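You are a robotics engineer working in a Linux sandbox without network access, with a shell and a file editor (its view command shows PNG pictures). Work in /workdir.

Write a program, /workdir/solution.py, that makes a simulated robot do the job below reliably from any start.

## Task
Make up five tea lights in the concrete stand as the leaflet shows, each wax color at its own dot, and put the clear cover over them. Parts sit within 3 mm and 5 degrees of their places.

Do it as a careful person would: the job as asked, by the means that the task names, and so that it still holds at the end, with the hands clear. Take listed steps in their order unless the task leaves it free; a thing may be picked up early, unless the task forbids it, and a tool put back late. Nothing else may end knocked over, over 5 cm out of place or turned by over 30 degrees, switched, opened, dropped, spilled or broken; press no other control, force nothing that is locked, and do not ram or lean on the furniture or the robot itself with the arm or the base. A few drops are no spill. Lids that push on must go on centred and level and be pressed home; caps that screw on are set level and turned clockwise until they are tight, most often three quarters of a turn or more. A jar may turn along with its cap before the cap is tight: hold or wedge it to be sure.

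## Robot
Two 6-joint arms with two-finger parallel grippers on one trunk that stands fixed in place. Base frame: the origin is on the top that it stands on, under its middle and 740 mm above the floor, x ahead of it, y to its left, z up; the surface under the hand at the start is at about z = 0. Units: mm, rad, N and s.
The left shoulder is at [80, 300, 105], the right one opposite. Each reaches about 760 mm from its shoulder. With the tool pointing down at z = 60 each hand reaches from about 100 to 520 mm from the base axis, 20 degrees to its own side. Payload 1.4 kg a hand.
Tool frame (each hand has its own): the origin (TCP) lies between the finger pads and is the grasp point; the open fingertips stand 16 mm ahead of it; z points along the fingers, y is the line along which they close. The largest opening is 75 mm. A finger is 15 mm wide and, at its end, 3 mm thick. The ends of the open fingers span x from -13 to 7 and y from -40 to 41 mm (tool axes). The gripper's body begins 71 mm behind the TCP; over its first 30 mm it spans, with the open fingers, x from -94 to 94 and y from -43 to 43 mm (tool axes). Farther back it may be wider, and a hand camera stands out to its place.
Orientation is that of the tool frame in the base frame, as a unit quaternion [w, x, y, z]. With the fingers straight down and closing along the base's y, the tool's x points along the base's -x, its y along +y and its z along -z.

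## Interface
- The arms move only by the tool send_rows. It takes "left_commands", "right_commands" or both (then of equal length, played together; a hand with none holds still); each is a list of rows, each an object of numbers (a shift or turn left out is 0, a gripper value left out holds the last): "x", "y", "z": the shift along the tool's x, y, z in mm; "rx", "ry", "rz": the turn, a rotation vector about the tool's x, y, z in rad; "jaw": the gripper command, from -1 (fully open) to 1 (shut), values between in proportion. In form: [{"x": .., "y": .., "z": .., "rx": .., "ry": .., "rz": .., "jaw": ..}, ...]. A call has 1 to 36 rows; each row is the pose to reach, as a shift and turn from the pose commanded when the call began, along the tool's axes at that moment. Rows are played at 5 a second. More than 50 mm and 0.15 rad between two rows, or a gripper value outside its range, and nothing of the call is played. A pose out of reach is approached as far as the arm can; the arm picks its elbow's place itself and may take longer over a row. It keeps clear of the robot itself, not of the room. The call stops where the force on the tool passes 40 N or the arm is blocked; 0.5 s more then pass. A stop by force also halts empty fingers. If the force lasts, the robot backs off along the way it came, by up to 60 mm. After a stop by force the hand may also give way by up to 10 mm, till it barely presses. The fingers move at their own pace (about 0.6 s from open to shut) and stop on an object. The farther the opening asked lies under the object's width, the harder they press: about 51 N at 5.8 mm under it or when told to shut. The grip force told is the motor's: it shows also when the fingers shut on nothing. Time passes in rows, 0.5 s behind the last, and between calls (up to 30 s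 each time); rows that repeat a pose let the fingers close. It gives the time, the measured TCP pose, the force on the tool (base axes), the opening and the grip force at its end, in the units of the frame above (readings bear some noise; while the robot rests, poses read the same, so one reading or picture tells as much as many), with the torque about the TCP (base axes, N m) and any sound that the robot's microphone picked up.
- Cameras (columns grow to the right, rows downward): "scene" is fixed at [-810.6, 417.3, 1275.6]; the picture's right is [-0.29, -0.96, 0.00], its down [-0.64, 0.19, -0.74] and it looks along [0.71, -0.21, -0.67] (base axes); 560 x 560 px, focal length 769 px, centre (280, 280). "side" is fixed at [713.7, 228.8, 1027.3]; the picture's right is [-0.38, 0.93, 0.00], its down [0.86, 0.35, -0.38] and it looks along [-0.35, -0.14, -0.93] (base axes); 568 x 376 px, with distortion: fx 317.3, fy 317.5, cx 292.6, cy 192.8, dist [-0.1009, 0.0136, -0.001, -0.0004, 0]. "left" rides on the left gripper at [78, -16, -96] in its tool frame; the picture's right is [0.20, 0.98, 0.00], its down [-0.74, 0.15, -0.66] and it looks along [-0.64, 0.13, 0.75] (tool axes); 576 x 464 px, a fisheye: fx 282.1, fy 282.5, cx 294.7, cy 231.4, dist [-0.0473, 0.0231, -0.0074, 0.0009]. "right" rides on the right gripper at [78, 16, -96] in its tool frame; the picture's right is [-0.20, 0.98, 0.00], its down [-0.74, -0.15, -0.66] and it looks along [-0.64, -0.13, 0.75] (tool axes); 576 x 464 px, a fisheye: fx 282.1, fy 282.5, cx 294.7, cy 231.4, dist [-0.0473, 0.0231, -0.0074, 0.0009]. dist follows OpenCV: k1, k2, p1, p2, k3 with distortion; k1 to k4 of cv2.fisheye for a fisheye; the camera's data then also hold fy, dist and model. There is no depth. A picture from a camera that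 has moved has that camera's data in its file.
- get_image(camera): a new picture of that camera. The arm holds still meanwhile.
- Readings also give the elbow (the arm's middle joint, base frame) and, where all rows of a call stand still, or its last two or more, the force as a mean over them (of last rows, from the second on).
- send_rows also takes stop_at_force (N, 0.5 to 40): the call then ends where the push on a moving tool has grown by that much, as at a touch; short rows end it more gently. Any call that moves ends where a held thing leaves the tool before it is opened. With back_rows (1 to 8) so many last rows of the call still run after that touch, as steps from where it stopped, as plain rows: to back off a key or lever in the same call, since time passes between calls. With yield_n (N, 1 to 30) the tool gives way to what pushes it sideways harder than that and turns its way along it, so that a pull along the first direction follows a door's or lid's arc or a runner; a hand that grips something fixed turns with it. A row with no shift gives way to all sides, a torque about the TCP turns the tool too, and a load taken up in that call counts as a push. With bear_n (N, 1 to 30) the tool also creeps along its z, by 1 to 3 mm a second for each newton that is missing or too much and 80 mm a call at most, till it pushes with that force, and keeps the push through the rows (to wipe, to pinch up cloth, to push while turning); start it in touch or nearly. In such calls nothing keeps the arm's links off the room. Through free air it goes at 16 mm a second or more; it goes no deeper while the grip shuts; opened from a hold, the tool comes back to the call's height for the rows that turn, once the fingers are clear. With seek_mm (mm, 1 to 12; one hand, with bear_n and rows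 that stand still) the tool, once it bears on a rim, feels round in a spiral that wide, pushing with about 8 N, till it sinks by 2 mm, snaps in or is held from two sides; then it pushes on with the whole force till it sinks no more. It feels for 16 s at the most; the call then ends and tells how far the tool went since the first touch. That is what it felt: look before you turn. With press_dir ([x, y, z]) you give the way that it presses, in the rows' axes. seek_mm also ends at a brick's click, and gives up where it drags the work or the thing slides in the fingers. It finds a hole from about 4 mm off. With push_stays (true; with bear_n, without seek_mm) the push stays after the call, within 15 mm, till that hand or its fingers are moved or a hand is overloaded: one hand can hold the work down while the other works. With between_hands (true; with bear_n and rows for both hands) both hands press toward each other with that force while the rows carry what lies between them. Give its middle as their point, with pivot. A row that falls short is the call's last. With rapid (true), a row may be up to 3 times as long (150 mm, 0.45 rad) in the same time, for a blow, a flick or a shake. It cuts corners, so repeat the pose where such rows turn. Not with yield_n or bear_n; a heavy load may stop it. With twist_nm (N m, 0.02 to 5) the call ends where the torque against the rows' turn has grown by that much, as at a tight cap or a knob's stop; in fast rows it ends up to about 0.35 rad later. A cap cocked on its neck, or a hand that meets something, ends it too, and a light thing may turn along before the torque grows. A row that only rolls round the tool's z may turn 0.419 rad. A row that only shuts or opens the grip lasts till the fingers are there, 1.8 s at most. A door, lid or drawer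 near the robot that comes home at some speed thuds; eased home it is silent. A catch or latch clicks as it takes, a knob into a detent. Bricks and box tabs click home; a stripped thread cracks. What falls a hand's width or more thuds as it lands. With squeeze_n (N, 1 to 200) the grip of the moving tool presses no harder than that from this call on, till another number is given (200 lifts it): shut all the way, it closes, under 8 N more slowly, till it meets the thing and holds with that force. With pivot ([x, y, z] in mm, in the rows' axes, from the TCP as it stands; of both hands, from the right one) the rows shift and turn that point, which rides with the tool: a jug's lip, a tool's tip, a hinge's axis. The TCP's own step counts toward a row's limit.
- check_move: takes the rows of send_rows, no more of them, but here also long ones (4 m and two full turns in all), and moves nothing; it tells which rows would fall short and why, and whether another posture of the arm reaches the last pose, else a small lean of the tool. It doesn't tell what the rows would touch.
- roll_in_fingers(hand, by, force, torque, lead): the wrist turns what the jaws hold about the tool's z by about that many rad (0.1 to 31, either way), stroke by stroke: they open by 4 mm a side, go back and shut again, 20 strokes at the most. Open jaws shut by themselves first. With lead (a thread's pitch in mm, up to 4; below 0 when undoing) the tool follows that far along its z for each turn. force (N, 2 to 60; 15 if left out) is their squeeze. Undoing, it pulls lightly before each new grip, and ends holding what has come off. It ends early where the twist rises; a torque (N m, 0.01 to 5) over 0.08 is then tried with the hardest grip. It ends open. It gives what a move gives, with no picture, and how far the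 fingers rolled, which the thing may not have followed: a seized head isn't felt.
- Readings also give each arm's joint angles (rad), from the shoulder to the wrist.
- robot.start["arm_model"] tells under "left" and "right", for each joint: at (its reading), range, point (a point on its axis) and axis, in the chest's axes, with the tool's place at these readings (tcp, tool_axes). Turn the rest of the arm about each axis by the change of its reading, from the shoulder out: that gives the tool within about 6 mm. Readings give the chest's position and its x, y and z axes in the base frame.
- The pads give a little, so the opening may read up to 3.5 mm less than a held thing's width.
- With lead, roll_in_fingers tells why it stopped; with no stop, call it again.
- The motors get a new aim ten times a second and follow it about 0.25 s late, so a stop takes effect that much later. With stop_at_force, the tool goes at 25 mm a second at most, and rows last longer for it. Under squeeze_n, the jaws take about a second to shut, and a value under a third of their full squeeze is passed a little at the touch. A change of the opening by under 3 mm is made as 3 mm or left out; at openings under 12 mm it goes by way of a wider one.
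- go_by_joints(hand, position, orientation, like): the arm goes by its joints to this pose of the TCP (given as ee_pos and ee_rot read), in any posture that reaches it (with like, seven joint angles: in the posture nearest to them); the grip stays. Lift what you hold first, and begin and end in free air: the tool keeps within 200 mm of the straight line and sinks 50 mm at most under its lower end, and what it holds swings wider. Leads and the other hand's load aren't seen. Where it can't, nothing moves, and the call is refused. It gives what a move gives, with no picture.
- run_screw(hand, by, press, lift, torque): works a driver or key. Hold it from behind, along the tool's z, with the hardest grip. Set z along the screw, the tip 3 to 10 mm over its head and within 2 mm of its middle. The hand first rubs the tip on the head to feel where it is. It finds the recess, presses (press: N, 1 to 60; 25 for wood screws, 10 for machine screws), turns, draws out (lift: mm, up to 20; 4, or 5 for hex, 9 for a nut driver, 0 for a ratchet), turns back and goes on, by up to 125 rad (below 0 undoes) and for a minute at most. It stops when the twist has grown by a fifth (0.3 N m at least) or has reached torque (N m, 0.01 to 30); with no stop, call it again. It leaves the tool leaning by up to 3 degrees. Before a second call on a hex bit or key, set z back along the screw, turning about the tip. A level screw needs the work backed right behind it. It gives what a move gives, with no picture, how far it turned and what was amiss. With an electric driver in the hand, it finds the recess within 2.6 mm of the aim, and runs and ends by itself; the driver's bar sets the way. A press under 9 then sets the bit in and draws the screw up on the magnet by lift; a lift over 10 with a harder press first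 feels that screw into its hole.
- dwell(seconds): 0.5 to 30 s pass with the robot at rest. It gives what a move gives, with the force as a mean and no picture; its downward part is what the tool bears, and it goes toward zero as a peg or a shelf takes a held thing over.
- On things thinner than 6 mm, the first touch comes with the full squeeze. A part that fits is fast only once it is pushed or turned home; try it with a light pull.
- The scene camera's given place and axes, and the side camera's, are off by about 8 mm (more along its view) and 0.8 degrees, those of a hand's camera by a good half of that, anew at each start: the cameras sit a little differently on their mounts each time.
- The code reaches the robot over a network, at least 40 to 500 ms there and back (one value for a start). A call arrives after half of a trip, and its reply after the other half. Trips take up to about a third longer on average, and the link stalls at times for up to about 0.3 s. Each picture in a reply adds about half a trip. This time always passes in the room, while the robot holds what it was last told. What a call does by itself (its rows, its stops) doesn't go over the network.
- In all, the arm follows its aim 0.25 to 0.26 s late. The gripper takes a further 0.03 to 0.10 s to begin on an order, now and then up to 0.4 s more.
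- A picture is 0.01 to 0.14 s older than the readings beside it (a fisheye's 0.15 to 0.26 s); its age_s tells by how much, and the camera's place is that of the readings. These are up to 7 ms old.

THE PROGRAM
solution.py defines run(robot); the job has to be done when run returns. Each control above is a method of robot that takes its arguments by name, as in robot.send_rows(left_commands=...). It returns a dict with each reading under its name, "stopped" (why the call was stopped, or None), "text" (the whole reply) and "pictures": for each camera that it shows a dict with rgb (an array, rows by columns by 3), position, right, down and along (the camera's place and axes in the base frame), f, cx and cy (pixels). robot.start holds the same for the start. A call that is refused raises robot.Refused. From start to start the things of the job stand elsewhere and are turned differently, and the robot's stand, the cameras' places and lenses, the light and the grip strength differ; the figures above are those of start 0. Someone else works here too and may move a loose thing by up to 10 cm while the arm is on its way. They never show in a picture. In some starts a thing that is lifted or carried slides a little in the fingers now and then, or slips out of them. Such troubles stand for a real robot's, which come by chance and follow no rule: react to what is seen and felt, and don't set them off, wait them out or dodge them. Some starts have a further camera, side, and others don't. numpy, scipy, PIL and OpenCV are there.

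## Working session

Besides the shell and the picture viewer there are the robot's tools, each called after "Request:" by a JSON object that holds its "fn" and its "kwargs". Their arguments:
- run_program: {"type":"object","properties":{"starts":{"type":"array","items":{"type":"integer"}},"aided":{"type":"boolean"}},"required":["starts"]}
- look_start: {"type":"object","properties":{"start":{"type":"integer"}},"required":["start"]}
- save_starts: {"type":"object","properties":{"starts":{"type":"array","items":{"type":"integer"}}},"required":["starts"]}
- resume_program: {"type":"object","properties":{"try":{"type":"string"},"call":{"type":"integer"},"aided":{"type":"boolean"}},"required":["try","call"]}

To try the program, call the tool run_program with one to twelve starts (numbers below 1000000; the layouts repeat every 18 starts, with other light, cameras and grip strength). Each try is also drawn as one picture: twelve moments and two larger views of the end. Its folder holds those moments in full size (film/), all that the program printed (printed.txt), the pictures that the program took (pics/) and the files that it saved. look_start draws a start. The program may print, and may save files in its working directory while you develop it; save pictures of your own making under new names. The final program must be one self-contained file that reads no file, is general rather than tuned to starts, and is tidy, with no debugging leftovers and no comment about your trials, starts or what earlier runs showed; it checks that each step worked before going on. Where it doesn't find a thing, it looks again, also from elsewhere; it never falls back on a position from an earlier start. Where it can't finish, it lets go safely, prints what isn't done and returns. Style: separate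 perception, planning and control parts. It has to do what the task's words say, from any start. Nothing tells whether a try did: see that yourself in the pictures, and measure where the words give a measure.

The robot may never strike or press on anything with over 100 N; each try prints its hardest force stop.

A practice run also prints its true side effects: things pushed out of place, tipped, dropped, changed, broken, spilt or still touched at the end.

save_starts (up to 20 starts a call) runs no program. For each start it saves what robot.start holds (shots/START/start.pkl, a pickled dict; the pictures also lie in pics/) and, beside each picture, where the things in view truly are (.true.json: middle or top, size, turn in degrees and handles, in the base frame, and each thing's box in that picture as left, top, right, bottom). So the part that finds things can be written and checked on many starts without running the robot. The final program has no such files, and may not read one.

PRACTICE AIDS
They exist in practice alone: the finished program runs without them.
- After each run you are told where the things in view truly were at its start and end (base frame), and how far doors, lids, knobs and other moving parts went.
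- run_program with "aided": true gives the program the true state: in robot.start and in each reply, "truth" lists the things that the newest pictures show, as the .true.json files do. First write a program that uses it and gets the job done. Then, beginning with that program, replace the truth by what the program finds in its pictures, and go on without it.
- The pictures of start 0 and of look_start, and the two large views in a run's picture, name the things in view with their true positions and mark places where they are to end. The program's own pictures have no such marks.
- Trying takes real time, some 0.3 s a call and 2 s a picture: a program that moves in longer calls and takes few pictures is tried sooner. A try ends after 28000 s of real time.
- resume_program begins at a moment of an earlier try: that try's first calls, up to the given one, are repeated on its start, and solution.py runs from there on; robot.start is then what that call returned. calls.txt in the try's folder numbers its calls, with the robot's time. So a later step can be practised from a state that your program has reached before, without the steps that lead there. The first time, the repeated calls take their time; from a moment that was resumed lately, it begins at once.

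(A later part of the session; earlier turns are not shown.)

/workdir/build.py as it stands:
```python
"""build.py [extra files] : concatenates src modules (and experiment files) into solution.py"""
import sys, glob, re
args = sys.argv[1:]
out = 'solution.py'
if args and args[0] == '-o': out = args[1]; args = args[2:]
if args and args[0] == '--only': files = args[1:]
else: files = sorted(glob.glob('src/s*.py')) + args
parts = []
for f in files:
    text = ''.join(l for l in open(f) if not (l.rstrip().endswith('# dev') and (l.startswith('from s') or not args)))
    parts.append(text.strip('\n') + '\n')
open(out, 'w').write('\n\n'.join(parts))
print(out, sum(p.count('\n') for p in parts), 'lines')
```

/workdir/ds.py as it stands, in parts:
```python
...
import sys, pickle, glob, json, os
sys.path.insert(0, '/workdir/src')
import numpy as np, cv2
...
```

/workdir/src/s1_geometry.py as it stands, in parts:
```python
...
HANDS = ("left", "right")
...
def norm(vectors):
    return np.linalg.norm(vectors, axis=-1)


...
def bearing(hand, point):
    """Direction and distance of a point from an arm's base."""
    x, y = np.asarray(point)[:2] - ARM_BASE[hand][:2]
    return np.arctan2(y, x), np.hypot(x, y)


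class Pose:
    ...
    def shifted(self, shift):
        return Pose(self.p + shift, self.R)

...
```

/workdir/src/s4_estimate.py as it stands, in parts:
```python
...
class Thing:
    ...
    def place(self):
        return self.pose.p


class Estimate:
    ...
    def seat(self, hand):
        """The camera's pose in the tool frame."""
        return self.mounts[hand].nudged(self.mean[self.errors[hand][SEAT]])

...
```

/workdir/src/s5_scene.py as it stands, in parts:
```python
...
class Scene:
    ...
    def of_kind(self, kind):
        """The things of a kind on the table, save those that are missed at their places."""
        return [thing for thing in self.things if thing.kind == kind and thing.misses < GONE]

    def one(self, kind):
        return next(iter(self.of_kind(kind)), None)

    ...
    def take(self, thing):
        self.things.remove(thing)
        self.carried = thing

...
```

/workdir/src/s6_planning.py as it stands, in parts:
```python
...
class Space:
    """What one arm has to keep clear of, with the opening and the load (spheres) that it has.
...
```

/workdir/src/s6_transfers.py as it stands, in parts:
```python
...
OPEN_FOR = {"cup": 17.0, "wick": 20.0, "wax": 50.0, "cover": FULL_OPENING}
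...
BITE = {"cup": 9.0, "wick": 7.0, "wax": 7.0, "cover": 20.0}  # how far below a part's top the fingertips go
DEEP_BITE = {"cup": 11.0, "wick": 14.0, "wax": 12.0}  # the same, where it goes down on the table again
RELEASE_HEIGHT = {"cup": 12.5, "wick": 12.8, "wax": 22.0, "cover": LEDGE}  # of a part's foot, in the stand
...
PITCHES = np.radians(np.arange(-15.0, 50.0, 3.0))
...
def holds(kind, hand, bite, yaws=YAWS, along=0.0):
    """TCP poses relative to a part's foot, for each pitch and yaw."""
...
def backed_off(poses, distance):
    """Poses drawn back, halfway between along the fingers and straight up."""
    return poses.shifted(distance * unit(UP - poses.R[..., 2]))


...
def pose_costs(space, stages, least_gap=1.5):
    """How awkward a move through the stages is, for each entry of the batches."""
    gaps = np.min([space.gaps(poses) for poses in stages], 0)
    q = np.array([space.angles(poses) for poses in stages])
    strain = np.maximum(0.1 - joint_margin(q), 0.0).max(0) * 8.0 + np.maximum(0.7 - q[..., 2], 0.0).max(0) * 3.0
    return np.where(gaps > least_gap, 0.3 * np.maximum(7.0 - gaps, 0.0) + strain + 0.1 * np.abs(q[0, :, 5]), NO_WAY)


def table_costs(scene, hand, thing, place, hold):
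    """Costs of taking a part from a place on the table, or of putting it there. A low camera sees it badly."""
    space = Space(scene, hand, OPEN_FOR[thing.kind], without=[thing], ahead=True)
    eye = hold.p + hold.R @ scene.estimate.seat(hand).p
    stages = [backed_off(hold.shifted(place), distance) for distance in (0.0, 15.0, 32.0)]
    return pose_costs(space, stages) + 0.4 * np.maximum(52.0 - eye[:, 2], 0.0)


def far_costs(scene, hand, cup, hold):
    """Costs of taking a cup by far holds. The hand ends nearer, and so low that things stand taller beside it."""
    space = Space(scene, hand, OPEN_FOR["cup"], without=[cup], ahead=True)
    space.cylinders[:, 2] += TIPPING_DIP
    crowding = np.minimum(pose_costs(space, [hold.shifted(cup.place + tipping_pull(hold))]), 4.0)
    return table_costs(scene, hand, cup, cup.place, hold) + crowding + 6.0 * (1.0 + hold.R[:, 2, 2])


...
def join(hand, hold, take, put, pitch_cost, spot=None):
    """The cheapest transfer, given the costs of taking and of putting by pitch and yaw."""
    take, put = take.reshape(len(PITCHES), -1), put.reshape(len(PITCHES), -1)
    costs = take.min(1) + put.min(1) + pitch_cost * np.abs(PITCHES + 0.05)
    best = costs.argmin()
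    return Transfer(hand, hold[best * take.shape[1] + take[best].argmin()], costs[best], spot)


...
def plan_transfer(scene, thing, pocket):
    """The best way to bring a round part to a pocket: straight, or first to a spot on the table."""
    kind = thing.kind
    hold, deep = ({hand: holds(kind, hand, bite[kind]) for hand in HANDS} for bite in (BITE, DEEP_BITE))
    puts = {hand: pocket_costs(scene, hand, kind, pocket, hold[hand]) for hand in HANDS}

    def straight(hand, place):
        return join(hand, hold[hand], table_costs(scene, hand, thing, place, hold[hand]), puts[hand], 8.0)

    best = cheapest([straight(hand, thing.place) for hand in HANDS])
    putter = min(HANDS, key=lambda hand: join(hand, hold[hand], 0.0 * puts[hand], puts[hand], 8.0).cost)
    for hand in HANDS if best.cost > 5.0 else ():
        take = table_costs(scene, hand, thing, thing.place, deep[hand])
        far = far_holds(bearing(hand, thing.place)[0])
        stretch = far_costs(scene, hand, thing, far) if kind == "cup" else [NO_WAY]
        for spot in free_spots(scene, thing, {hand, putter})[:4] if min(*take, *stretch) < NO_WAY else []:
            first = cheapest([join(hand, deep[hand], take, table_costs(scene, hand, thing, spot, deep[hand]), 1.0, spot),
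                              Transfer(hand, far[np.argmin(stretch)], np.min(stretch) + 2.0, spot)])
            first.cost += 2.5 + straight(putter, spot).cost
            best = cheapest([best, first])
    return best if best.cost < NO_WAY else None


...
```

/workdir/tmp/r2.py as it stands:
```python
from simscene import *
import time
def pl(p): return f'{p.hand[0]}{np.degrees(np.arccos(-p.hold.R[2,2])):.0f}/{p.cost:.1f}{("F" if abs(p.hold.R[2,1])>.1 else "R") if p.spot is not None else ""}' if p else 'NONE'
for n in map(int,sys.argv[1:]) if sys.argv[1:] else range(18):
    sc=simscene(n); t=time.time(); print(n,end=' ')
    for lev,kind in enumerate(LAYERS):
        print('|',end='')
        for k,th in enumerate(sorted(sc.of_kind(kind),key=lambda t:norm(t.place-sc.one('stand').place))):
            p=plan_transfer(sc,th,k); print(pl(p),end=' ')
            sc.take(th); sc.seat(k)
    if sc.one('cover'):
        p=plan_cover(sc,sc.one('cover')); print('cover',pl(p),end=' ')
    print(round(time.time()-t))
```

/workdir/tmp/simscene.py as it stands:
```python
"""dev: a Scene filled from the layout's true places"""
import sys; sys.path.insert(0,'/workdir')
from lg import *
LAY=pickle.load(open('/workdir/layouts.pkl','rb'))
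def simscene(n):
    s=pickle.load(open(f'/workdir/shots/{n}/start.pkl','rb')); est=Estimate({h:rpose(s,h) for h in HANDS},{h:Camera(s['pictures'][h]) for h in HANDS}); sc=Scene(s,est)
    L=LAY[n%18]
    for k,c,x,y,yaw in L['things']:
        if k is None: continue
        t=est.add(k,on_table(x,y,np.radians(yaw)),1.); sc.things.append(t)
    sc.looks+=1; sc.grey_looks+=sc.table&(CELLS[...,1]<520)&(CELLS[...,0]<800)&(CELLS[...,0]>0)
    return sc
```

```bash
cd /workdir; (python3 tmp/r2.py 0 1 2 3 4 5 6 7 8 > tmp/a0.txt 2>&1 & python3 tmp/r2.py 9 10 11 12 13 14 15 16 17 > tmp/a1.txt 2>&1; wait); cat tmp/a0.txt tmp/a1.txt
```

```text
0 |l15/3.3 l6/1.2 l36/3.4R r30/6.4F r58/9.2F |l27/4.3 r3/0.8 r3/0.3 l3/0.2 r36/3.3R |r24/3.8 l21/3.3 l3/1.1 r3/0.2 r3/0.3 cover r6/0.7 16
1 |l3/0.3 r12/1.9 r36/3.3R l33/3.3R r46/7.8F |r3/0.2 r3/0.2 l27/4.3 l3/0.2 l39/3.3R |r3/0.2 l3/0.5 r3/0.3 r3/0.2 l3/0.3 18
2 |l3/0.2 l3/0.2 l36/4.2R l3/0.2 l33/3.3R |l3/0.2 l3/0.0 l3/0.0 l24/4.2 l3/0.1 |l3/0.2 l3/0.2 l3/0.2 l3/0.2 l3/0.2 cover l3/0.2 9
3 |l3/0.1 l3/0.2 l3/0.1 l3/0.2 l3/0.1 |l3/0.0 l3/0.1 l3/0.1 l3/0.0 l3/0.0 |l3/0.5 l3/0.5 l3/0.0 r21/3.6 r3/2.0 cover l3/0.2 7
4 |l3/0.2 l3/0.3 l36/3.4R l40/7.4F l39/3.5R |l3/0.2 l3/0.1 l27/4.2 l3/0.1 l3/0.2 |l3/2.2 l3/0.2 l3/0.1 l3/0.1 r3/0.8 cover l3/0.2 11
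5 |l3/0.1 l3/0.1 l3/0.2 l3/0.2 l30/4.8 |l3/0.2 l3/0.2 l3/0.0 l3/0.0 l3/0.1 |l3/0.2 l3/0.1 l3/0.3 l3/0.3 l6/0.9 cover l3/0.3 7
6 |l27/4.5 l9/1.5 l33/3.3R r32/6.5F r48/8.1F |r15/2.4 r3/0.6 l3/0.3 r3/0.1 r3/0.1 |r15/3.2 r3/0.8 r3/0.3 r3/0.2 r3/0.2 14
7 |l3/0.2 l3/0.3 l3/0.2 l3/0.4 l40/7.3F |l3/0.2 l9/1.5 l3/0.0 l3/0.1 l3/0.2 |l3/0.2 l3/0.2 l3/0.2 l3/0.3 r6/1.5 7
8 |l3/0.2 r27/4.4 l24/4.2 l36/3.9R l40/7.3F |r3/0.3 r3/0.3 l3/0.6 r3/0.1 l3/0.1 |r3/0.9 r3/0.1 r3/0.1 l3/0.1 l3/0.2 cover r3/0.1 14
9 |l3/0.2 l3/0.2 l6/1.4 l3/0.2 l39/3.4R |l3/0.2 l3/0.2 l3/0.1 l3/0.2 l12/2.1 |l3/0.3 l3/0.2 l3/0.4 r27/4.5 l3/0.2 cover l9/0.8 8
10 |l3/0.1 l3/0.3 l3/0.2 l36/3.4R l27/4.7 |l3/0.2 l3/0.1 l36/3.2R l3/0.1 l3/0.1 |l3/0.2 l3/0.3 l3/0.1 l3/0.1 l3/0.1 cover l3/0.2 9
11 |r3/0.3 l9/1.3 r36/3.3R r58/9.2F l48/8.2F |r6/1.6 r3/0.2 r3/0.1 l45/9.5 r45/8.9 |r6/2.3 l30/4.8 r3/0.2 l3/0.5 r3/0.2 cover r3/0.4 16
12 |l3/0.1 l3/0.2 l3/0.2 l3/0.1 l3/0.3 |l3/0.1 l3/0.0 l3/0.2 l3/0.1 l27/4.2 |l3/0.2 l3/0.2 l3/0.3 l3/0.2 l3/0.1 6
13 |l3/0.1 l3/0.2 l3/0.1 l3/0.1 l3/0.3 |l3/0.1 l3/0.0 l3/0.0 l3/0.0 l3/0.0 |l3/0.2 l3/0.2 l3/0.8 r24/3.8 r3/1.9 cover l9/0.8 7
14 |l3/0.1 l3/0.2 l6/1.1 l30/4.9 l36/3.6R |l3/0.0 l3/0.0 l30/4.6 l3/0.0 l42/5.5R |l3/0.2 l6/1.4 l3/0.3 l3/0.1 r3/1.1 cover l3/0.2 9
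15 |l3/0.1 l3/0.1 l3/0.6 l33/3.4R l30/6.4F |l3/0.2 l3/0.0 l3/0.1 l3/0.0 l3/0.1 |l3/0.2 l3/0.2 l3/0.1 l3/0.1 l3/0.1 cover l3/0.3 9
16 |l3/0.1 r3/0.1 r3/0.1 l3/0.4 l15/2.4 |l3/0.1 r3/0.3 r3/0.9 r3/0.0 l6/1.4 |r3/1.3 r3/0.5 r0/0.4 r3/0.3 r3/0.6 7
17 |l3/0.1 l3/0.3 l39/4.3R l36/3.4R l30/6.4F |l3/0.1 l3/0.5 l3/0.1 l3/0.1 l3/0.5 |l3/0.2 l3/0.2 l3/0.2 l3/0.3 l9/1.4 cover l3/0.2 11
```

```bash
cd /workdir; cat > tmp/r3.py <<'EOF'
from simscene import *
sc=simscene(11)
for t in sc.things: print(t.kind,t.place[:2],[round(bearing(h,t.place)[1]) for h in HANDS])
for k,th in enumerate(sorted(sc.of_kind('cup'),key=lambda t:norm(t.place-sc.one('stand').place))): sc.take(th); sc.seat(k)
for th in sorted(sc.of_kind('wick'),key=lambda t:norm(t.place-sc.one('stand').place))[3:]:
    for h in HANDS:
        for bite in (7,10,14):
            c=table_costs(sc,h,th,th.place,holds('wick',h,bite)).reshape(len(PITCHES),-1).min(1); print(th.place[:2],h,bite,c[-8:])
EOF
python3 tmp/r3.py
```

```text
stand [397. -58.] [492, 415]
cup [338.  21.] [394, 425]
cup [447.  76.] [447, 540]
cup [759.  96.] [728, 803]
cup [766. -20.] [775, 759]
cup [613. -63.] [661, 602]
wick [ 693. -103.] [750, 663]
wick [271.  57.] [322, 415]
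wick [675.  51.] [663, 708]
wick [ 217. -163.] [489, 208]
wax [182.  -7.] [330, 317]
wax [265. 188.] [234, 529]
wax [158. -72.] [385, 248]
wax [594.  56.] [587, 642]
wax [ 76. -70.] [370, 231]
cover [ 400. -145.] [560, 374]
wick [209. -89.] [417, 258]
[675.  51.] left 7 [1000.   1000.   1000.   1000.   1000.   1000.      2.77    4.55]
[675.  51.] left 10 [1000.   1000.   1000.   1000.   1000.   1000.5     3.88    5.75]
[675.  51.] left 14 [1000.   1000.   1000.   1000.   1000.   1002.1     5.38    7.35]
[675.  51.] right 7 [1000.   1000.   1000.   1000.   1000.   1000.   1001.23 1004.  ]
[675.  51.] right 10 [1000.   1000.   1000.   1000.   1000.   1000.   1002.43 1005.2 ]
[675.  51.] right 14 [1000.   1000.   1000.   1000.   1000.   1001.29 1004.03 1006.8 ]
[ 693. -103.] left 7 [1000.   1000.   1000.   1000.   1000.   1000.   1001.91 1004.55]
[ 693. -103.] left 10 [1000.   1000.   1000.   1000.   1000.   1000.5  1003.11 1005.75]
[ 693. -103.] left 14 [1000.   1000.   1000.   1000.   1000.   1002.1  1004.71 1007.35]
[ 693. -103.] right 7 [1000.   1000.   1000.   1000.   1000.   1000.      2.16    4.01]
[ 693. -103.] right 10 [1000.   1000.   1000.   1000.   1000.   1000.      3.26    5.21]
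[ 693. -103.] right 14 [1000.   1000.   1000.   1000.   1000.   1001.29    4.75    7.01]
```

```bash
cd /workdir; cat > tmp/ed.py <<'EOF'
def sub(f,a,b):
    f='/workdir/src/'+[n for n in __import__('os').listdir('/workdir/src') if n.startswith(f) and n.endswith('.py')][0]
    t=open(f).read(); assert t.count(a)==1,(f,a,t.count(a)); open(f,'w').write(t.replace(a,b))
EOF
cd tmp; python3 - <<'EOF'
from ed import sub
sub('s6_tr','''    """Costs of taking a part from a place on the table, or of putting it there. A low camera sees it badly."""
    space = Space(scene, hand, OPEN_FOR[thing.kind], without=[thing], ahead=True)
    eye = hold.p + hold.R @ scene.estimate.seat(hand).p
    stages = [backed_off(hold.shifted(place), distance) for distance in (0.0, 15.0, 32.0)]
    return pose_costs(space, stages) + 0.4 * np.maximum(52.0 - eye[:, 2], 0.0)
''','''    """Costs of having the open fingers round a part that stands at a place on the table."""
    space = Space(scene, hand, OPEN_FOR[thing.kind], without=[thing], ahead=True)
    return pose_costs(space, [backed_off(hold.shifted(place), distance) for distance in (0.0, 15.0, 32.0)])


def take_costs(scene, hand, thing, place, hold):
    """Costs of taking a part from a place on the table. A low camera sees it badly."""
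    eye = hold.p + hold.R @ scene.estimate.seat(hand).p
    return table_costs(scene, hand, thing, place, hold) + 0.4 * np.maximum(52.0 - eye[:, 2], 0.0)
''')
sub('s6_tr','return table_costs(scene, hand, cup, cup.place, hold)','return take_costs(scene, hand, cup, cup.place, hold)')
sub('s6_tr','join(hand, hold[hand], table_costs(','join(hand, hold[hand], take_costs(')
sub('s6_tr','take = table_costs(','take = take_costs(')
sub('s6_tr','"wick": 14.0, "wax": 12.0}','"wick": 11.0, "wax": 12.0}')
EOF
cd ..; python3 tmp/r2.py 11 14; python3 build.py exp/dev.py
```

```text
11 |r3/0.3 l9/1.3 r36/3.3R r58/9.2F l48/8.2F |r6/1.6 r3/0.2 r3/0.1 l45/7.7R r45/7.1R |r6/2.3 l30/4.8 r3/0.2 l3/0.5 r3/0.2 cover r3/0.4 16
14 |l3/0.1 l3/0.2 l6/1.1 l30/4.9 l36/3.6R |l3/0.0 l3/0.0 l30/4.6 l3/0.0 l42/3.7R |l3/0.2 l6/1.4 l3/0.3 l3/0.1 r3/1.1 cover l3/0.2 9
solution.py 2228 lines
```

Request:
{"fn": "run_program", "kwargs": {"starts": [54,55,56,57,58,59,60,61,62,63,64,65], "aided": true}}

```text
start 54: the program ran to its end; ended at 356 s after 184 calls; force stops 0; side effects: none; picture: runs/017_start54/film.png
truly, at the start (base frame, mm): concrete tea light stand middle [416.0, -29.0, 9.0], turned -176.0 degrees; tea light cup middle [484.0, 194.0, 11.0], turned 19.0 degrees; tea light cup middle [533.0, 105.0, 11.0], turned 51.0 degrees; tea light cup middle [781.0, -65.0, 11.0], turned 97.0 degrees; tea light cup middle [633.0, 84.0, 11.0], turned 179.0 degrees; tea light cup middle [679.0, -112.0, 11.0], turned 9.0 degrees; tea light wick middle [657.0, -168.0, 16.0], turned 82.0 degrees; tea light wick middle [561.0, 50.0, 16.0], turned -109.0 degrees; tea light wick middle [446.0, -216.0, 16.0], turned 177.0 degrees; tea light wick middle [297.0, 192.0, 16.0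], turned -134.0 degrees; tea light wick middle [252.0, 81.0, 16.0], turned 179.0 degrees; pink wax blank middle [393.0, 169.0, 10.0], turned 161.0 degrees; yellow wax blank middle [18.0, -115.0, 10.0], turned -44.0 degrees; green wax blank middle [349.0, 57.0, 10.0], turned -177.0 degrees; blue wax blank middle [437.0, 92.0, 10.0], turned 167.0 degrees; purple wax blank middle [183.0, 36.0, 10.0], turned 155.0 degrees
truly, at the end (base frame, mm): concrete tea light stand middle [416.0, -30.0, 9.0], turned -175.0 degrees; tea light cup middle [368.0, -34.0, 21.0], turned 68.0 degrees; tea light cup middle [320.0, -37.0, 21.0], turned 27.0 degrees; tea light cup middle [781.0, -65.0, 11.0], turned 97.0 degrees; tea light cup middle [464.0, -26.0, 21.0], turned -163.0 degrees; tea light cup middle [416.0, -30.0, 21.0], turned 73.0 degrees; tea light wick middle [657.0, -168.0, 16.0], turned 82.0 degrees; tea light wick middle [561.0, 50.0, 16.0], turned -109.0 degrees; tea light wick middle [446.0, -216.0, 16.0], turned 177.0 degrees; tea light wick middle [297.0, 192.0, 16.0], turned -134.0 degrees; tea light wick middle [252.0, 81.0, 16.0], turned 179.0 degrees; pink wax blank middle [393.0, 169.0, 10.0], turned 161.0 degrees; yellow wax blank middle [18.0, -115.0, 10.0], turned -44.0 degrees; green wax blank middle [349.0, 57.0, 10.0], turned -177.0 degrees; blue wax blank middle [437.0, 92.0, 10.0], turned 167.0 degrees; purple wax blank middle [183.0, 36.0, 10.0], turned 155.0 degrees
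#183 a cup is out of reach
#183 a cup is out of reach
#183 a cup is out of reach
#183 a cup is out of reach
#183 a cup is out of reach
#183 a cup is out of reach
#183 a cup is out of reach
#183 a cup is out of reach
#183 a cup is out of reach
#183 a cup is out of reach
#183 a cup is out of reach
#183 Not done: the cup stage; parts per pocket: [1, 1, 1, 1, 0]
#184 [184 calls 438s cpu 38s 615MB vm]

start 55: the program ran to its end; ended at 587 s after 255 calls; force stops 0; side effects: none; picture: runs/017_start55/film.png
truly, at the start (base frame, mm): concrete tea light stand middle [311.0, -53.0, 9.0], turned 180.0 degrees; tea light cup middle [647.0, -128.0, 11.0], turned 113.0 degrees; tea light cup middle [639.0, 158.0, 11.0], turned 10.0 degrees; tea light cup middle [752.0, -117.0, 11.0], turned 171.0 degrees; tea light cup middle [513.0, -6.0, 11.0], turned 101.0 degrees; tea light cup middle [417.0, 51.0, 11.0], turned -103.0 degrees; tea light wick middle [565.0, 48.0, 16.0], turned 77.0 degrees; tea light wick middle [325.0, 225.0, 16.0], turned 53.0 degrees; tea light wick middle [616.0, 34.0, 16.0], turned -117.0 degrees; tea light wick middle [222.0, 107.0, 16.0], turned -125.0 degrees; tea light wick middle [268.0, -216.0, 16.0], turned 169.0 degrees; pink wax blank middle [232.0, 194.0, 10.0], turned -55.0 degrees; yellow wax blank middle [230.0, 55.0, 10.0], turned -147.0 degrees; green wax blank middle [135.0, -105.0, 10.0], turned -70.0 degrees; blue wax blank middle [329.0, 127.0, 10.0], turned 133.0 degrees; purple wax blank middle [105.0, 61.0, 10.0], turned -63.0 degrees
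truly, at the end (base frame, mm): concrete tea light stand middle [311.0, -53.0, 9.0], turned 180.0 degrees; tea light cup middle [-82.0, -99.0, 11.0], turned -140.0 degrees; tea light cup middle [215.0, -53.0, 21.0], turned -9.0 degrees; tea light cup middle [752.0, -117.0, 11.0], turned 171.0 degrees; tea light cup middle [121.0, -57.0, 11.0], turned -62.0 degrees; tea light cup middle [166.0, -49.0, 15.0], turned 87.0 degrees; tea light wick middle [565.0, 48.0, 16.0], turned 77.0 degrees; tea light wick middle [325.0, 225.0, 16.0], turned 53.0 degrees; tea light wick middle [616.0, 34.0, 16.0], turned -117.0 degrees; tea light wick middle [222.0, 107.0, 16.0], turned -125.0 degrees; tea light wick middle [268.0, -216.0, 16.0], turned 169.0 degrees; pink wax blank middle [232.0, 194.0, 10.0], turned -55.0 degrees; yellow wax blank middle [230.0, 55.0, 10.0], turned -147.0 degrees; green wax blank middle [135.0, -105.0, 10.0], turned -70.0 degrees; blue wax blank middle [329.0, 127.0, 10.0], turned 133.0 degrees; purple wax blank middle [105.0, 61.0, 10.0], turned -63.0 degrees
#49 the cup isn't seen where it was
#64 the right hand met something on its way down
#71 the right hand met something on its way down
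#88 the fingers didn't close on the cup
#107 the fingers didn't close on the cup
#113 the cup isn't seen where it was
#145 unverified cup 0
#167 unverified cup 1
#188 the right arm has no clear way
#233 the cup isn't seen where it was
#238 the right hand met something on its way down
#245 the right hand met something on its way down
#252 the right hand met something on its way down
#252 Not done: the cup stage; parts per pocket: [1, 1, 1, 0, 0]
#255 [255 calls 611s cpu 47s 566MB vm]

start 56: the program ran to its end; ended at 806 s after 453 calls; force stops 0; side effects: none; picture: runs/017_start56/film.png
truly, at the start (base frame, mm): concrete tea light stand middle [389.0, 176.0, 9.0], turned -136.0 degrees; tea light cup middle [640.0, 392.0, 11.0], turned -82.0 degrees; tea light cup middle [339.0, 343.0, 11.0], turned 24.0 degrees; tea light cup middle [686.0, 288.0, 11.0], turned -132.0 degrees; tea light cup middle [416.0, 311.0, 11.0], turned -20.0 degrees; tea light cup middle [440.0, 501.0, 11.0], turned -42.0 degrees; tea light wick middle [336.0, 274.0, 16.0], turned 134.0 degrees; tea light wick middle [605.0, 196.0, 16.0], turned 3.0 degrees; tea light wick middle [281.0, 172.0, 16.0], turned 179.0 degrees; tea light wick middle [252.0, 298.0, 16.0], turned 3.0 degrees; tea light wick middle [184.0, 9.0, 16.0], turned -173.0 degrees; pink wax blank middle [217.0, 245.0, 10.0], turned 141.0 degrees; yellow wax blank middle [198.0, 86.0, 10.0], turned -162.0 degrees; green wax blank middle [295.0, -76.0, 10.0], turned 136.0 degrees; blue wax blank middle [250.0, -31.0, 10.0], turned 153.0 degrees; purple wax blank middle [168.0, -116.0, 10.0], turned 40.0 degrees
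truly, at the end (base frame, mm): concrete tea light stand middle [389.0, 176.0, 9.0], turned -136.0 degrees; tea light cup middle [389.0, 176.0, 21.0], turned -105.0 degrees; tea light cup middle [355.0, 142.0, 21.0], turned -25.0 degrees; tea light cup middle [424.0, 209.0, 21.0], turned -143.0 degrees; tea light cup middle [320.0, 109.0, 21.0], turned -83.0 degrees; tea light cup middle [457.0, 243.0, 21.0], turned -169.0 degrees; tea light wick middle [354.0, 143.0, 28.0], turned 98.0 degrees; tea light wick middle [320.0, 109.0, 28.0], turned 131.0 degrees; pink wax blank middle [458.0, 243.0, 23.0], turned -123.0 degrees; yellow wax blank middle [423.0, 209.0, 23.0], turned -18.0 degrees; green wax blank middle [389.0, 177.0, 23.0], turned 28.0 degrees; blue wax blank middle [354.0, 143.0, 23.0], turned 129.0 degrees; purple wax blank middle [320.0, 109.0, 23.0], turned 112.0 degrees; clear dust cover middle [389.0, 175.0, 29.0], turned -136.0 degrees; leaflet middle [539.0, -67.0, 133.0], turned -139.0 degrees
#453 [453 calls 873s cpu 49s 243MB vm]

start 57: the program ran to its end; ended at 1009 s after 433 calls; force stops 0; side effects: none; picture: runs/017_start57/film.png
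truly, at the start (base frame, mm): concrete tea light stand middle [303.0, 215.0, 9.0], turned -87.0 degrees; tea light cup middle [176.0, 373.0, 11.0], turned 171.0 degrees; tea light cup middle [249.0, 660.0, 11.0], turned 48.0 degrees; tea light cup middle [432.0, 590.0, 11.0], turned 119.0 degrees; tea light cup middle [200.0, 79.0, 11.0], turned 174.0 degrees; tea light cup middle [322.0, 436.0, 11.0], turned -116.0 degrees; tea light wick middle [145.0, 92.0, 16.0], turned -35.0 degrees; tea light wick middle [403.0, 164.0, 16.0], turned 4.0 degrees; tea light wick middle [367.0, 30.0, 16.0], turned 141.0 degrees; tea light wick middle [214.0, 32.0, 16.0], turned 56.0 degrees; tea light wick middle [178.0, 305.0, 16.0], turned 143.0 degrees; pink wax blank middle [514.0, -8.0, 10.0], turned -80.0 degrees; yellow wax blank middle [462.0, -215.0, 10.0], turned -107.0 degrees; green wax blank middle [271.0, 39.0, 10.0], turned -77.0 degrees; blue wax blank middle [162.0, -23.0, 10.0], turned -72.0 degrees; purple wax blank middle [522.0, 214.0, 10.0], turned -91.0 degrees
truly, at the end (base frame, mm): concrete tea light stand middle [302.0, 215.0, 9.0], turned -87.0 degrees; tea light cup middle [305.0, 167.0, 21.0], turned 83.0 degrees; tea light cup middle [296.0, 311.0, 21.0], turned -60.0 degrees; tea light cup middle [300.0, 263.0, 21.0], turned -31.0 degrees; tea light cup middle [308.0, 120.0, 21.0], turned -176.0 degrees; tea light cup middle [302.0, 216.0, 21.0], turned -166.0 degrees; tea light wick middle [300.0, 263.0, 28.0], turned 12.0 degrees; tea light wick middle [296.0, 312.0, 28.0], turned 129.0 degrees; pink wax blank middle [297.0, 311.0, 23.0], turned -8.0 degrees; yellow wax blank middle [300.0, 263.0, 23.0], turned 73.0 degrees; green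 wax blank middle [302.0, 215.0, 23.0], turned -61.0 degrees; blue wax blank middle [305.0, 167.0, 23.0], turned -22.0 degrees; purple wax blank middle [308.0, 120.0, 23.0], turned -18.0 degrees; clear dust cover middle [303.0, 216.0, 29.0], turned 93.0 degrees
#304 the wax isn't seen where it was
#433 [433 calls 977s cpu 52s 271MB vm]

start 58: the program ran to its end; ended at 1068 s after 518 calls; force stops 0; side effects: none; picture: runs/017_start58/film.png
truly, at the start (base frame, mm): concrete tea light stand middle [399.0, 169.0, 9.0], turned -136.0 degrees; tea light cup middle [298.0, 224.0, 11.0], turned 110.0 degrees; tea light cup middle [558.0, 317.0, 11.0], turned -143.0 degrees; tea light cup middle [648.0, 525.0, 11.0], turned 84.0 degrees; tea light cup middle [754.0, 239.0, 11.0], turned -99.0 degrees; tea light cup middle [660.0, 225.0, 11.0], turned 66.0 degrees; tea light wick middle [246.0, 161.0, 16.0], turned -52.0 degrees; tea light wick middle [620.0, 268.0, 16.0], turned -74.0 degrees; tea light wick middle [248.0, -120.0, 16.0], turned 127.0 degrees; tea light wick middle [254.0, 292.0, 16.0], turned -17.0 degrees; tea light wick middle [212.0, -69.0, 16.0], turned 165.0 degrees; pink wax blank middle [478.0, 36.0, 10.0], turned 5.0 degrees; yellow wax blank middle [258.0, -181.0, 10.0], turned -56.0 degrees; green wax blank middle [175.0, 70.0, 10.0], turned 122.0 degrees; blue wax blank middle [367.0, 324.0, 10.0], turned 65.0 degrees; purple wax blank middle [261.0, -31.0, 10.0], turned -19.0 degrees
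truly, at the end (base frame, mm): concrete tea light stand middle [399.0, 169.0, 9.0], turned -136.0 degrees; tea light cup middle [330.0, 102.0, 21.0], turned 63.0 degrees; tea light cup middle [364.0, 135.0, 21.0], turned 55.0 degrees; tea light cup middle [468.0, 235.0, 21.0], turned 130.0 degrees; tea light cup middle [434.0, 202.0, 21.0], turned 157.0 degrees; tea light cup middle [399.0, 169.0, 21.0], turned 67.0 degrees; tea light wick middle [330.0, 102.0, 28.0], turned -99.0 degrees; tea light wick middle [363.0, 136.0, 28.0], turned -65.0 degrees; pink wax blank middle [469.0, 235.0, 23.0], turned -120.0 degrees; yellow wax blank middle [433.0, 202.0, 23.0], turned 13.0 degrees; green wax blank middle [398.0, 169.0, 23.0], turned -66.0 degrees; blue wax blank middle [364.0, 136.0, 23.0], turned -43.0 degrees; purple wax blank middle [330.0, 102.0, 23.0], turned -55.0 degrees; clear dust cover middle [399.0, 168.0, 29.0], turned -136.0 degrees
#394 the left arm was stopped on its way (stopped in row 8 (left hand): the held thing left the tool; the commanded pose is now the measured one)
#431 the wax isn't seen where it was
#451 the left arm was stopped on its way (stopped in row 8 (left hand): the held thing left the tool; the commanded pose is now the measured one)
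#518 [518 calls 1058s cpu 59s 389MB vm]

start 59: the program ran to its end; ended at 712 s after 386 calls; force stops 0; side effects: none; picture: runs/017_start59/film.png
truly, at the start (base frame, mm): concrete tea light stand middle [316.0, 163.0, 9.0], turned 48.0 degrees; tea light cup middle [640.0, 247.0, 11.0], turned 89.0 degrees; tea light cup middle [350.0, 343.0, 11.0], turned -108.0 degrees; tea light cup middle [401.0, 389.0, 11.0], turned 49.0 degrees; tea light cup middle [491.0, 445.0, 11.0], turned 166.0 degrees; tea light cup middle [552.0, 297.0, 11.0], turned 179.0 degrees; tea light wick middle [458.0, 100.0, 16.0], turned 99.0 degrees; tea light wick middle [295.0, 252.0, 16.0], turned -40.0 degrees; tea light wick middle [111.0, -17.0, 16.0], turned 39.0 degrees; tea light wick middle [167.0, 3.0, 16.0], turned 154.0 degrees; pink wax blank middle [228.0, 256.0, 10.0], turned 148.0 degrees; yellow wax blank middle [126.0, 126.0, 10.0], turned 127.0 degrees; green wax blank middle [243.0, -91.0, 10.0], turned -142.0 degrees; blue wax blank middle [209.0, -33.0, 10.0], turned -95.0 degrees; purple wax blank middle [151.0, 50.0, 10.0], turned -53.0 degrees; clear dust cover middle [360.0, 86.0, 21.0], turned -135.0 degrees
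truly, at the end (base frame, mm): concrete tea light stand middle [316.0, 163.0, 9.0], turned 48.0 degrees; tea light cup middle [381.0, 233.0, 21.0], turned 77.0 degrees; tea light cup middle [251.0, 92.0, 21.0], turned -172.0 degrees; tea light cup middle [283.0, 127.0, 21.0], turned -12.0 degrees; tea light cup middle [348.0, 198.0, 21.0], turned 79.0 degrees; tea light cup middle [315.0, 163.0, 21.0], turned 64.0 degrees; tea light wick middle [283.0, 127.0, 28.0], turned 26.0 degrees; tea light wick middle [251.0, 93.0, 28.0], turned -89.0 degrees; pink wax blank middle [251.0, 93.0, 23.0], turned 76.0 degrees; yellow wax blank middle [284.0, 127.0, 23.0], turned 114.0 degrees; green wax blank middle [314.0, 163.0, 23.0], turned 87.0 degrees; blue wax blank middle [348.0, 198.0, 23.0], turned 13.0 degrees; purple wax blank middle [380.0, 233.0, 23.0], turned 102.0 degrees; clear dust cover middle [316.0, 162.0, 29.0], turned -132.0 degrees; leaflet middle [516.0, -21.0, 133.0], turned -135.0 degrees
#139 the stand isn't seen where it was
#386 [386 calls 806s cpu 49s 415MB vm]

start 60: the program ran to its end; ended at 829 s after 408 calls; force stops 0; side effects: none; picture: runs/017_start60/film.png
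truly, at the start (base frame, mm): concrete tea light stand middle [410.0, -30.0, 9.0], turned 173.0 degrees; tea light cup middle [741.0, -58.0, 11.0], turned -179.0 degrees; tea light cup middle [633.0, 130.0, 11.0], turned 65.0 degrees; tea light cup middle [690.0, -187.0, 11.0], turned -142.0 degrees; tea light cup middle [476.0, 129.0, 11.0], turned -100.0 degrees; tea light cup middle [554.0, 120.0, 11.0], turned 160.0 degrees; tea light wick middle [380.0, 154.0, 16.0], turned -35.0 degrees; tea light wick middle [524.0, -113.0, 16.0], turned -154.0 degrees; tea light wick middle [261.0, -177.0, 16.0], turned -126.0 degrees; tea light wick middle [167.0, -46.0, 16.0], turned 47.0 degrees; tea light wick middle [271.0, -132.0, 16.0], turned 95.0 degrees; pink wax blank middle [239.0, -7.0, 10.0], turned -64.0 degrees; yellow wax blank middle [200.0, -147.0, 10.0], turned 173.0 degrees; green wax blank middle [112.0, -68.0, 10.0], turned -132.0 degrees; blue wax blank middle [299.0, 111.0, 10.0], turned -158.0 degrees; purple wax blank middle [372.0, 75.0, 10.0], turned -33.0 degrees
truly, at the end (base frame, mm): concrete tea light stand middle [410.0, -30.0, 9.0], turned 173.0 degrees; tea light cup middle [315.0, -19.0, 21.0], turned -137.0 degrees; tea light cup middle [409.0, -30.0, 21.0], turned 124.0 degrees; tea light cup middle [362.0, -24.0, 21.0], turned 84.0 degrees; tea light cup middle [504.0, -38.0, 26.0], turned -112.0 degrees; tea light cup middle [457.0, -36.0, 21.0], turned 130.0 degrees; tea light wick middle [380.0, 154.0, 16.0], turned -35.0 degrees; tea light wick middle [524.0, -113.0, 16.0], turned -154.0 degrees; tea light wick middle [261.0, -177.0, 16.0], turned -126.0 degrees; tea light wick middle [167.0, -46.0, 16.0], turned 47.0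 degrees; tea light wick middle [271.0, -132.0, 16.0], turned 95.0 degrees; pink wax blank middle [239.0, -7.0, 10.0], turned -64.0 degrees; yellow wax blank middle [200.0, -147.0, 10.0], turned 173.0 degrees; green wax blank middle [112.0, -68.0, 10.0], turned -132.0 degrees; blue wax blank middle [299.0, 111.0, 10.0], turned -158.0 degrees; purple wax blank middle [372.0, 75.0, 10.0], turned -33.0 degrees
#50 the cup isn't seen where it was
#81 unverified cup 0
#230 unverified cup 4
#237 the wick isn't seen where it was
#254 the wick isn't seen where it was
#269 the wick isn't seen where it was
#288 the wick isn't seen where it was
#305 the wick isn't seen where it was
#322 the wick isn't seen where it was
#341 the wick isn't seen where it was
#358 the wick isn't seen where it was
#373 the wick isn't seen where it was
#387 the wick isn't seen where it was
#405 the wick isn't seen where it was
#405 Not done: the wick stage; parts per pocket: [1, 1, 1, 1, 1]
#408 [408 calls 799s cpu 70s 290MB vm]

start 61: the program ran to its end; ended at 865 s after 441 calls; force stops 0; side effects: none; picture: runs/017_start61/film.png
truly, at the start (base frame, mm): concrete tea light stand middle [399.0, 181.0, 9.0], turned -138.0 degrees; tea light cup middle [452.0, 4.0, 11.0], turned -24.0 degrees; tea light cup middle [313.0, 377.0, 11.0], turned 85.0 degrees; tea light cup middle [752.0, 222.0, 11.0], turned 68.0 degrees; tea light cup middle [403.0, 302.0, 11.0], turned 87.0 degrees; tea light cup middle [552.0, 386.0, 11.0], turned -103.0 degrees; tea light wick middle [251.0, 270.0, 16.0], turned 157.0 degrees; tea light wick middle [224.0, 81.0, 16.0], turned 144.0 degrees; tea light wick middle [532.0, 106.0, 16.0], turned -134.0 degrees; tea light wick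 middle [335.0, -49.0, 16.0], turned 101.0 degrees; tea light wick middle [337.0, 277.0, 16.0], turned -173.0 degrees; pink wax blank middle [320.0, -101.0, 10.0], turned 53.0 degrees; yellow wax blank middle [229.0, -212.0, 10.0], turned 98.0 degrees; green wax blank middle [234.0, -30.0, 10.0], turned 109.0 degrees; blue wax blank middle [120.0, 154.0, 10.0], turned 25.0 degrees; purple wax blank middle [167.0, 46.0, 10.0], turned 17.0 degrees
truly, at the end (base frame, mm): concrete tea light stand middle [399.0, 181.0, 9.0], turned -138.0 degrees; tea light cup middle [363.0, 149.0, 21.0], turned -123.0 degrees; tea light cup middle [399.0, 182.0, 21.0], turned 48.0 degrees; tea light cup middle [470.0, 245.0, 21.0], turned 24.0 degrees; tea light cup middle [327.0, 117.0, 21.0], turned 27.0 degrees; tea light cup middle [434.0, 213.0, 21.0], turned 77.0 degrees; tea light wick middle [399.0, 181.0, 28.0], turned 145.0 degrees; tea light wick middle [363.0, 148.0, 28.0], turned -130.0 degrees; tea light wick middle [327.0, 117.0, 28.0], turned 138.0 degrees; pink wax blank middle [471.0, 245.0, 23.0], turned 77.0 degrees; yellow wax blank middle [434.0, 213.0, 23.0], turned 158.0 degrees; green wax blank middle [398.0, 182.0, 23.0], turned 157.0 degrees; blue wax blank middle [363.0, 149.0, 23.0], turned 1.0 degrees; purple wax blank middle [327.0, 118.0, 23.0], turned -20.0 degrees; clear dust cover middle [399.0, 181.0, 29.0], turned -138.0 degrees; leaflet middle [593.0, -71.0, 133.0], turned -137.0 degrees
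#441 [441 calls 926s cpu 50s 402MB vm]

start 62: the program ran to its end; ended at 337 s after 152 calls; force stops 0; side effects: none; picture: runs/017_start62/film.png
truly, at the start (base frame, mm): concrete tea light stand middle [333.0, -30.0, 9.0], turned -178.0 degrees; tea light cup middle [324.0, 89.0, 11.0], turned 18.0 degrees; tea light cup middle [556.0, -21.0, 11.0], turned 158.0 degrees; tea light cup middle [723.0, 102.0, 11.0], turned 151.0 degrees; tea light cup middle [557.0, 49.0, 11.0], turned 167.0 degrees; tea light cup middle [621.0, 28.0, 11.0], turned -91.0 degrees; tea light wick middle [273.0, 47.0, 16.0], turned 123.0 degrees; tea light wick middle [486.0, 63.0, 16.0], turned 37.0 degrees; tea light wick middle [266.0, -210.0, 16.0], turned -82.0 degrees; tea light wick middle [122.0, 41.0, 16.0], turned 142.0 degrees; tea light wick middle [459.0, -86.0, 16.0], turned 99.0 degrees; pink wax blank middle [29.0, -84.0, 10.0], turned 50.0 degrees; yellow wax blank middle [196.0, 195.0, 10.0], turned -112.0 degrees; green wax blank middle [98.0, -137.0, 10.0], turned 7.0 degrees; blue wax blank middle [111.0, -76.0, 10.0], turned -52.0 degrees; purple wax blank middle [178.0, 92.0, 10.0], turned -6.0 degrees
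truly, at the end (base frame, mm): concrete tea light stand middle [332.0, -31.0, 9.0], turned -178.0 degrees; tea light cup middle [236.0, -33.0, 21.0], turned -41.0 degrees; tea light cup middle [284.0, -32.0, 21.0], turned -168.0 degrees; tea light cup middle [723.0, 102.0, 11.0], turned 151.0 degrees; tea light cup middle [332.0, -31.0, 21.0], turned 146.0 degrees; tea light cup middle [-85.0, 95.0, 11.0], turned 175.0 degrees; tea light wick middle [273.0, 47.0, 16.0], turned 123.0 degrees; tea light wick middle [486.0, 63.0, 16.0], turned 37.0 degrees; tea light wick middle [266.0, -210.0, 16.0], turned -82.0 degrees; tea light wick middle [122.0, 41.0, 16.0], turned 142.0 degrees; tea light wick middle [459.0, -86.0, 16.0], turned 99.0 degrees; pink wax blank middle [29.0, -84.0, 10.0], turned 50.0 degrees; yellow wax blank middle [196.0, 195.0, 10.0], turned -112.0 degrees; green wax blank middle [98.0, -137.0, 10.0], turned 7.0 degrees; blue wax blank middle [111.0, -76.0, 10.0], turned -52.0 degrees; purple wax blank middle [178.0, 92.0, 10.0], turned -6.0 degrees
#143 the left arm was stopped on its way (it fell short)
#145 the left arm was stopped on its way (it fell short)
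#146 the left arm has no clear way
#148 the left arm was stopped on its way (it fell short)
#149 the left arm was stopped on its way (it fell short)
#149 the left arm has no clear way
#149 the left arm has no clear way
#150 the left arm was stopped on its way (it fell short)
#151 the left arm was stopped on its way (it fell short)
#151 the left arm has no clear way
#151 the left arm has no clear way
#151 Not done: the cup stage; parts per pocket: [1, 1, 1, 0, 0]
Traceback (most recent call last):
  File "solution.py", line 1910, in park
    self.go(rest_pose(self.scene.leaflet, self.name))
    ~~~~~~~^^^^^^^^^^^^^^^^^^^^^^^^^^^^^^^^^^^^^^^^^^
  File "solution.py", line 1906, in go
    self.arm.travel(way, opening)
    ~~~~~~~~~~~~~~~^^^^^^^^^^^^^^
  File "solution.py", line 1837, in travel
    self.move(aims[1:-1] + [aims[-2].nudged(share * last) for share in (0.55, 0.85, 1.0, 1.0)], opening)
    ~~~~~~~~~^^^^^^^^^^^^^^^^^^^^^^^^^^^^^^^^^^^^^^^^^^^^^^^^^^^^^^^^^^^^^^^^^^^^^^^^^^^^^^^^^^^^^^^^^^^
  File "solution.py", line 1827, in move
    raise Setback(f"the {self.hand} arm was stopped on its way ({stopped})")
<run_path>.Setback: the left arm was stopped on its way (it fell short)
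#152 [152 calls 403s cpu 46s 257MB vm]

start 63: the program ran to its end; ended at 871 s after 458 calls; force stops 0; side effects: none; picture: runs/017_start63/film.png
truly, at the start (base frame, mm): concrete tea light stand middle [425.0, 179.0, 9.0], turned -137.0 degrees; tea light cup middle [305.0, 317.0, 11.0], turned -132.0 degrees; tea light cup middle [667.0, 403.0, 11.0], turned 108.0 degrees; tea light cup middle [383.0, 404.0, 11.0], turned 58.0 degrees; tea light cup middle [403.0, 312.0, 11.0], turned 140.0 degrees; tea light cup middle [578.0, 311.0, 11.0], turned 83.0 degrees; tea light wick middle [533.0, 518.0, 16.0], turned -163.0 degrees; tea light wick middle [260.0, 166.0, 16.0], turned 72.0 degrees; tea light wick middle [209.0, 173.0, 16.0], turned 31.0 degrees; tea light wick middle [232.0, 214.0, 16.0], turned 2.0 degrees; tea light wick middle [327.0, -21.0, 16.0], turned -122.0 degrees; pink wax blank middle [232.0, -18.0, 10.0], turned -88.0 degrees; yellow wax blank middle [80.0, -83.0, 10.0], turned 172.0 degrees; green wax blank middle [275.0, -101.0, 10.0], turned -84.0 degrees; blue wax blank middle [323.0, -226.0, 10.0], turned -175.0 degrees; purple wax blank middle [349.0, 245.0, 10.0], turned 55.0 degrees
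truly, at the end (base frame, mm): concrete tea light stand middle [425.0, 179.0, 9.0], turned -137.0 degrees; tea light cup middle [390.0, 146.0, 21.0], turned -180.0 degrees; tea light cup middle [495.0, 245.0, 21.0], turned 172.0 degrees; tea light cup middle [460.0, 213.0, 21.0], turned -40.0 degrees; tea light cup middle [355.0, 114.0, 21.0], turned 77.0 degrees; tea light cup middle [425.0, 180.0, 21.0], turned -48.0 degrees; tea light wick middle [355.0, 114.0, 28.0], turned 35.0 degrees; tea light wick middle [425.0, 180.0, 28.0], turned 42.0 degrees; tea light wick middle [390.0, 146.0, 28.0], turned -19.0 degrees; pink wax blank middle [496.0, 245.0, 23.0], turned 56.0 degrees; yellow wax blank middle [460.0, 213.0, 23.0], turned 13.0 degrees; green wax blank middle [424.0, 180.0, 23.0], turned 169.0 degrees; blue wax blank middle [391.0, 147.0, 23.0], turned -116.0 degrees; purple wax blank middle [355.0, 114.0, 23.0], turned -29.0 degrees; clear dust cover middle [425.0, 179.0, 29.0], turned -137.0 degrees
#71 the cup isn't seen where it was
#414 the cover isn't seen where it was
#458 [458 calls 917s cpu 54s 336MB vm]

start 64: the program ran to its end; ended at 916 s after 452 calls; force stops 0; side effects: none; picture: runs/017_start64/film.png
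truly, at the start (base frame, mm): concrete tea light stand middle [378.0, 222.0, 9.0], turned -136.0 degrees; tea light cup middle [397.0, 403.0, 11.0], turned -55.0 degrees; tea light cup middle [526.0, 332.0, 11.0], turned 18.0 degrees; tea light cup middle [603.0, 484.0, 11.0], turned 29.0 degrees; tea light cup middle [397.0, 517.0, 11.0], turned -90.0 degrees; tea light cup middle [659.0, 397.0, 11.0], turned -102.0 degrees; tea light wick middle [654.0, 199.0, 16.0], turned 175.0 degrees; tea light wick middle [492.0, 377.0, 16.0], turned 124.0 degrees; tea light wick middle [144.0, -58.0, 16.0], turned 40.0 degrees; tea light wick middle [201.0, -67.0, 16.0], turned 55.0 degrees; tea light wick middle [145.0, 203.0, 16.0], turned 18.0 degrees; pink wax blank middle [217.0, 21.0, 10.0], turned 154.0 degrees; yellow wax blank middle [145.0, 5.0, 10.0], turned -46.0 degrees; green wax blank middle [325.0, -25.0, 10.0], turned -65.0 degrees; blue wax blank middle [319.0, 337.0, 10.0], turned -95.0 degrees; purple wax blank middle [89.0, 85.0, 10.0], turned -112.0 degrees
truly, at the end (base frame, mm): concrete tea light stand middle [377.0, 222.0, 9.0], turned -136.0 degrees; tea light cup middle [309.0, 155.0, 21.0], turned -115.0 degrees; tea light cup middle [342.0, 189.0, 21.0], turned -101.0 degrees; tea light cup middle [447.0, 288.0, 21.0], turned 0.0 degrees; tea light cup middle [377.0, 221.0, 21.0], turned -143.0 degrees; tea light cup middle [412.0, 255.0, 21.0], turned -137.0 degrees; tea light wick middle [308.0, 155.0, 28.0], turned 148.0 degrees; tea light wick middle [342.0, 189.0, 28.0], turned 6.0 degrees; pink wax blank middle [447.0, 288.0, 23.0], turned -157.0 degrees; yellow wax blank middle [412.0, 255.0, 23.0], turned 14.0 degrees; green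 wax blank middle [377.0, 221.0, 23.0], turned 104.0 degrees; blue wax blank middle [342.0, 189.0, 23.0], turned -179.0 degrees; purple wax blank middle [309.0, 156.0, 23.0], turned -124.0 degrees; clear dust cover middle [377.0, 221.0, 29.0], turned 44.0 degrees; leaflet middle [533.0, -79.0, 133.0], turned -131.0 degrees
#452 [452 calls 930s cpu 52s 285MB vm]

start 65: the program ran to its end; ended at 902 s after 456 calls; force stops 0; side effects: none; picture: runs/017_start65/film.png
truly, at the start (base frame, mm): concrete tea light stand middle [397.0, -58.0, 9.0], turned -179.0 degrees; tea light cup middle [338.0, 21.0, 11.0], turned 87.0 degrees; tea light cup middle [447.0, 76.0, 11.0], turned -70.0 degrees; tea light cup middle [759.0, 96.0, 11.0], turned -120.0 degrees; tea light cup middle [766.0, -20.0, 11.0], turned -137.0 degrees; tea light cup middle [613.0, -63.0, 11.0], turned 24.0 degrees; tea light wick middle [693.0, -103.0, 16.0], turned 142.0 degrees; tea light wick middle [271.0, 57.0, 16.0], turned -169.0 degrees; tea light wick middle [675.0, 51.0, 16.0], turned 22.0 degrees; pink wax blank middle [182.0, -7.0, 10.0], turned 27.0 degrees; yellow wax blank middle [265.0, 188.0, 10.0], turned -31.0 degrees; green wax blank middle [158.0, -72.0, 10.0], turned -18.0 degrees; blue wax blank middle [594.0, 56.0, 10.0], turned 98.0 degrees; purple wax blank middle [76.0, -70.0, 10.0], turned 62.0 degrees; clear dust cover middle [400.0, -145.0, 21.0], turned 178.0 degrees; leaflet middle [426.0, -351.0, 133.0], turned 178.0 degrees
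truly, at the end (base frame, mm): concrete tea light stand middle [397.0, -58.0, 9.0], turned -179.0 degrees; tea light cup middle [301.0, -60.0, 21.0], turned -163.0 degrees; tea light cup middle [349.0, -59.0, 21.0], turned -58.0 degrees; tea light cup middle [493.0, -56.0, 21.0], turned -178.0 degrees; tea light cup middle [445.0, -57.0, 25.0], turned -99.0 degrees; tea light cup middle [397.0, -58.0, 21.0], turned -11.0 degrees; tea light wick middle [693.0, -103.0, 16.0], turned 142.0 degrees; tea light wick middle [301.0, -61.0, 28.0], turned -49.0 degrees; tea light wick middle [675.0, 51.0, 16.0], turned 22.0 degrees; tea light wick middle [217.0, -163.0, 16.0], turned 51.0 degrees; tea light wick middle [349.0, -59.0, 28.0], turned 44.0 degrees; pink wax blank middle [182.0, -7.0, 10.0], turned 27.0 degrees; yellow wax blank middle [265.0, 188.0, 10.0], turned -31.0 degrees; green wax blank middle [158.0, -72.0, 10.0], turned -18.0 degrees; blue wax blank middle [594.0, 56.0, 10.0], turned 98.0 degrees; purple wax blank middle [76.0, -70.0, 10.0], turned 62.0 degrees
#49 the cup isn't seen where it was
#188 unverified cup 3
#286 the wick isn't seen where it was
#307 the wick isn't seen where it was
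#325 the wick isn't seen where it was
#336 the wick isn't seen where it was
#352 the wick isn't seen where it was
#369 the wick isn't seen where it was
#384 the wick isn't seen where it was
#403 the wick isn't seen where it was
#421 the wick isn't seen where it was
#434 the wick isn't seen where it was
#453 the wick isn't seen where it was
#453 Not done: the wick stage; parts per pocket: [2, 2, 1, 1, 1]
#456 [456 calls 876s cpu 78s 699MB vm]
```

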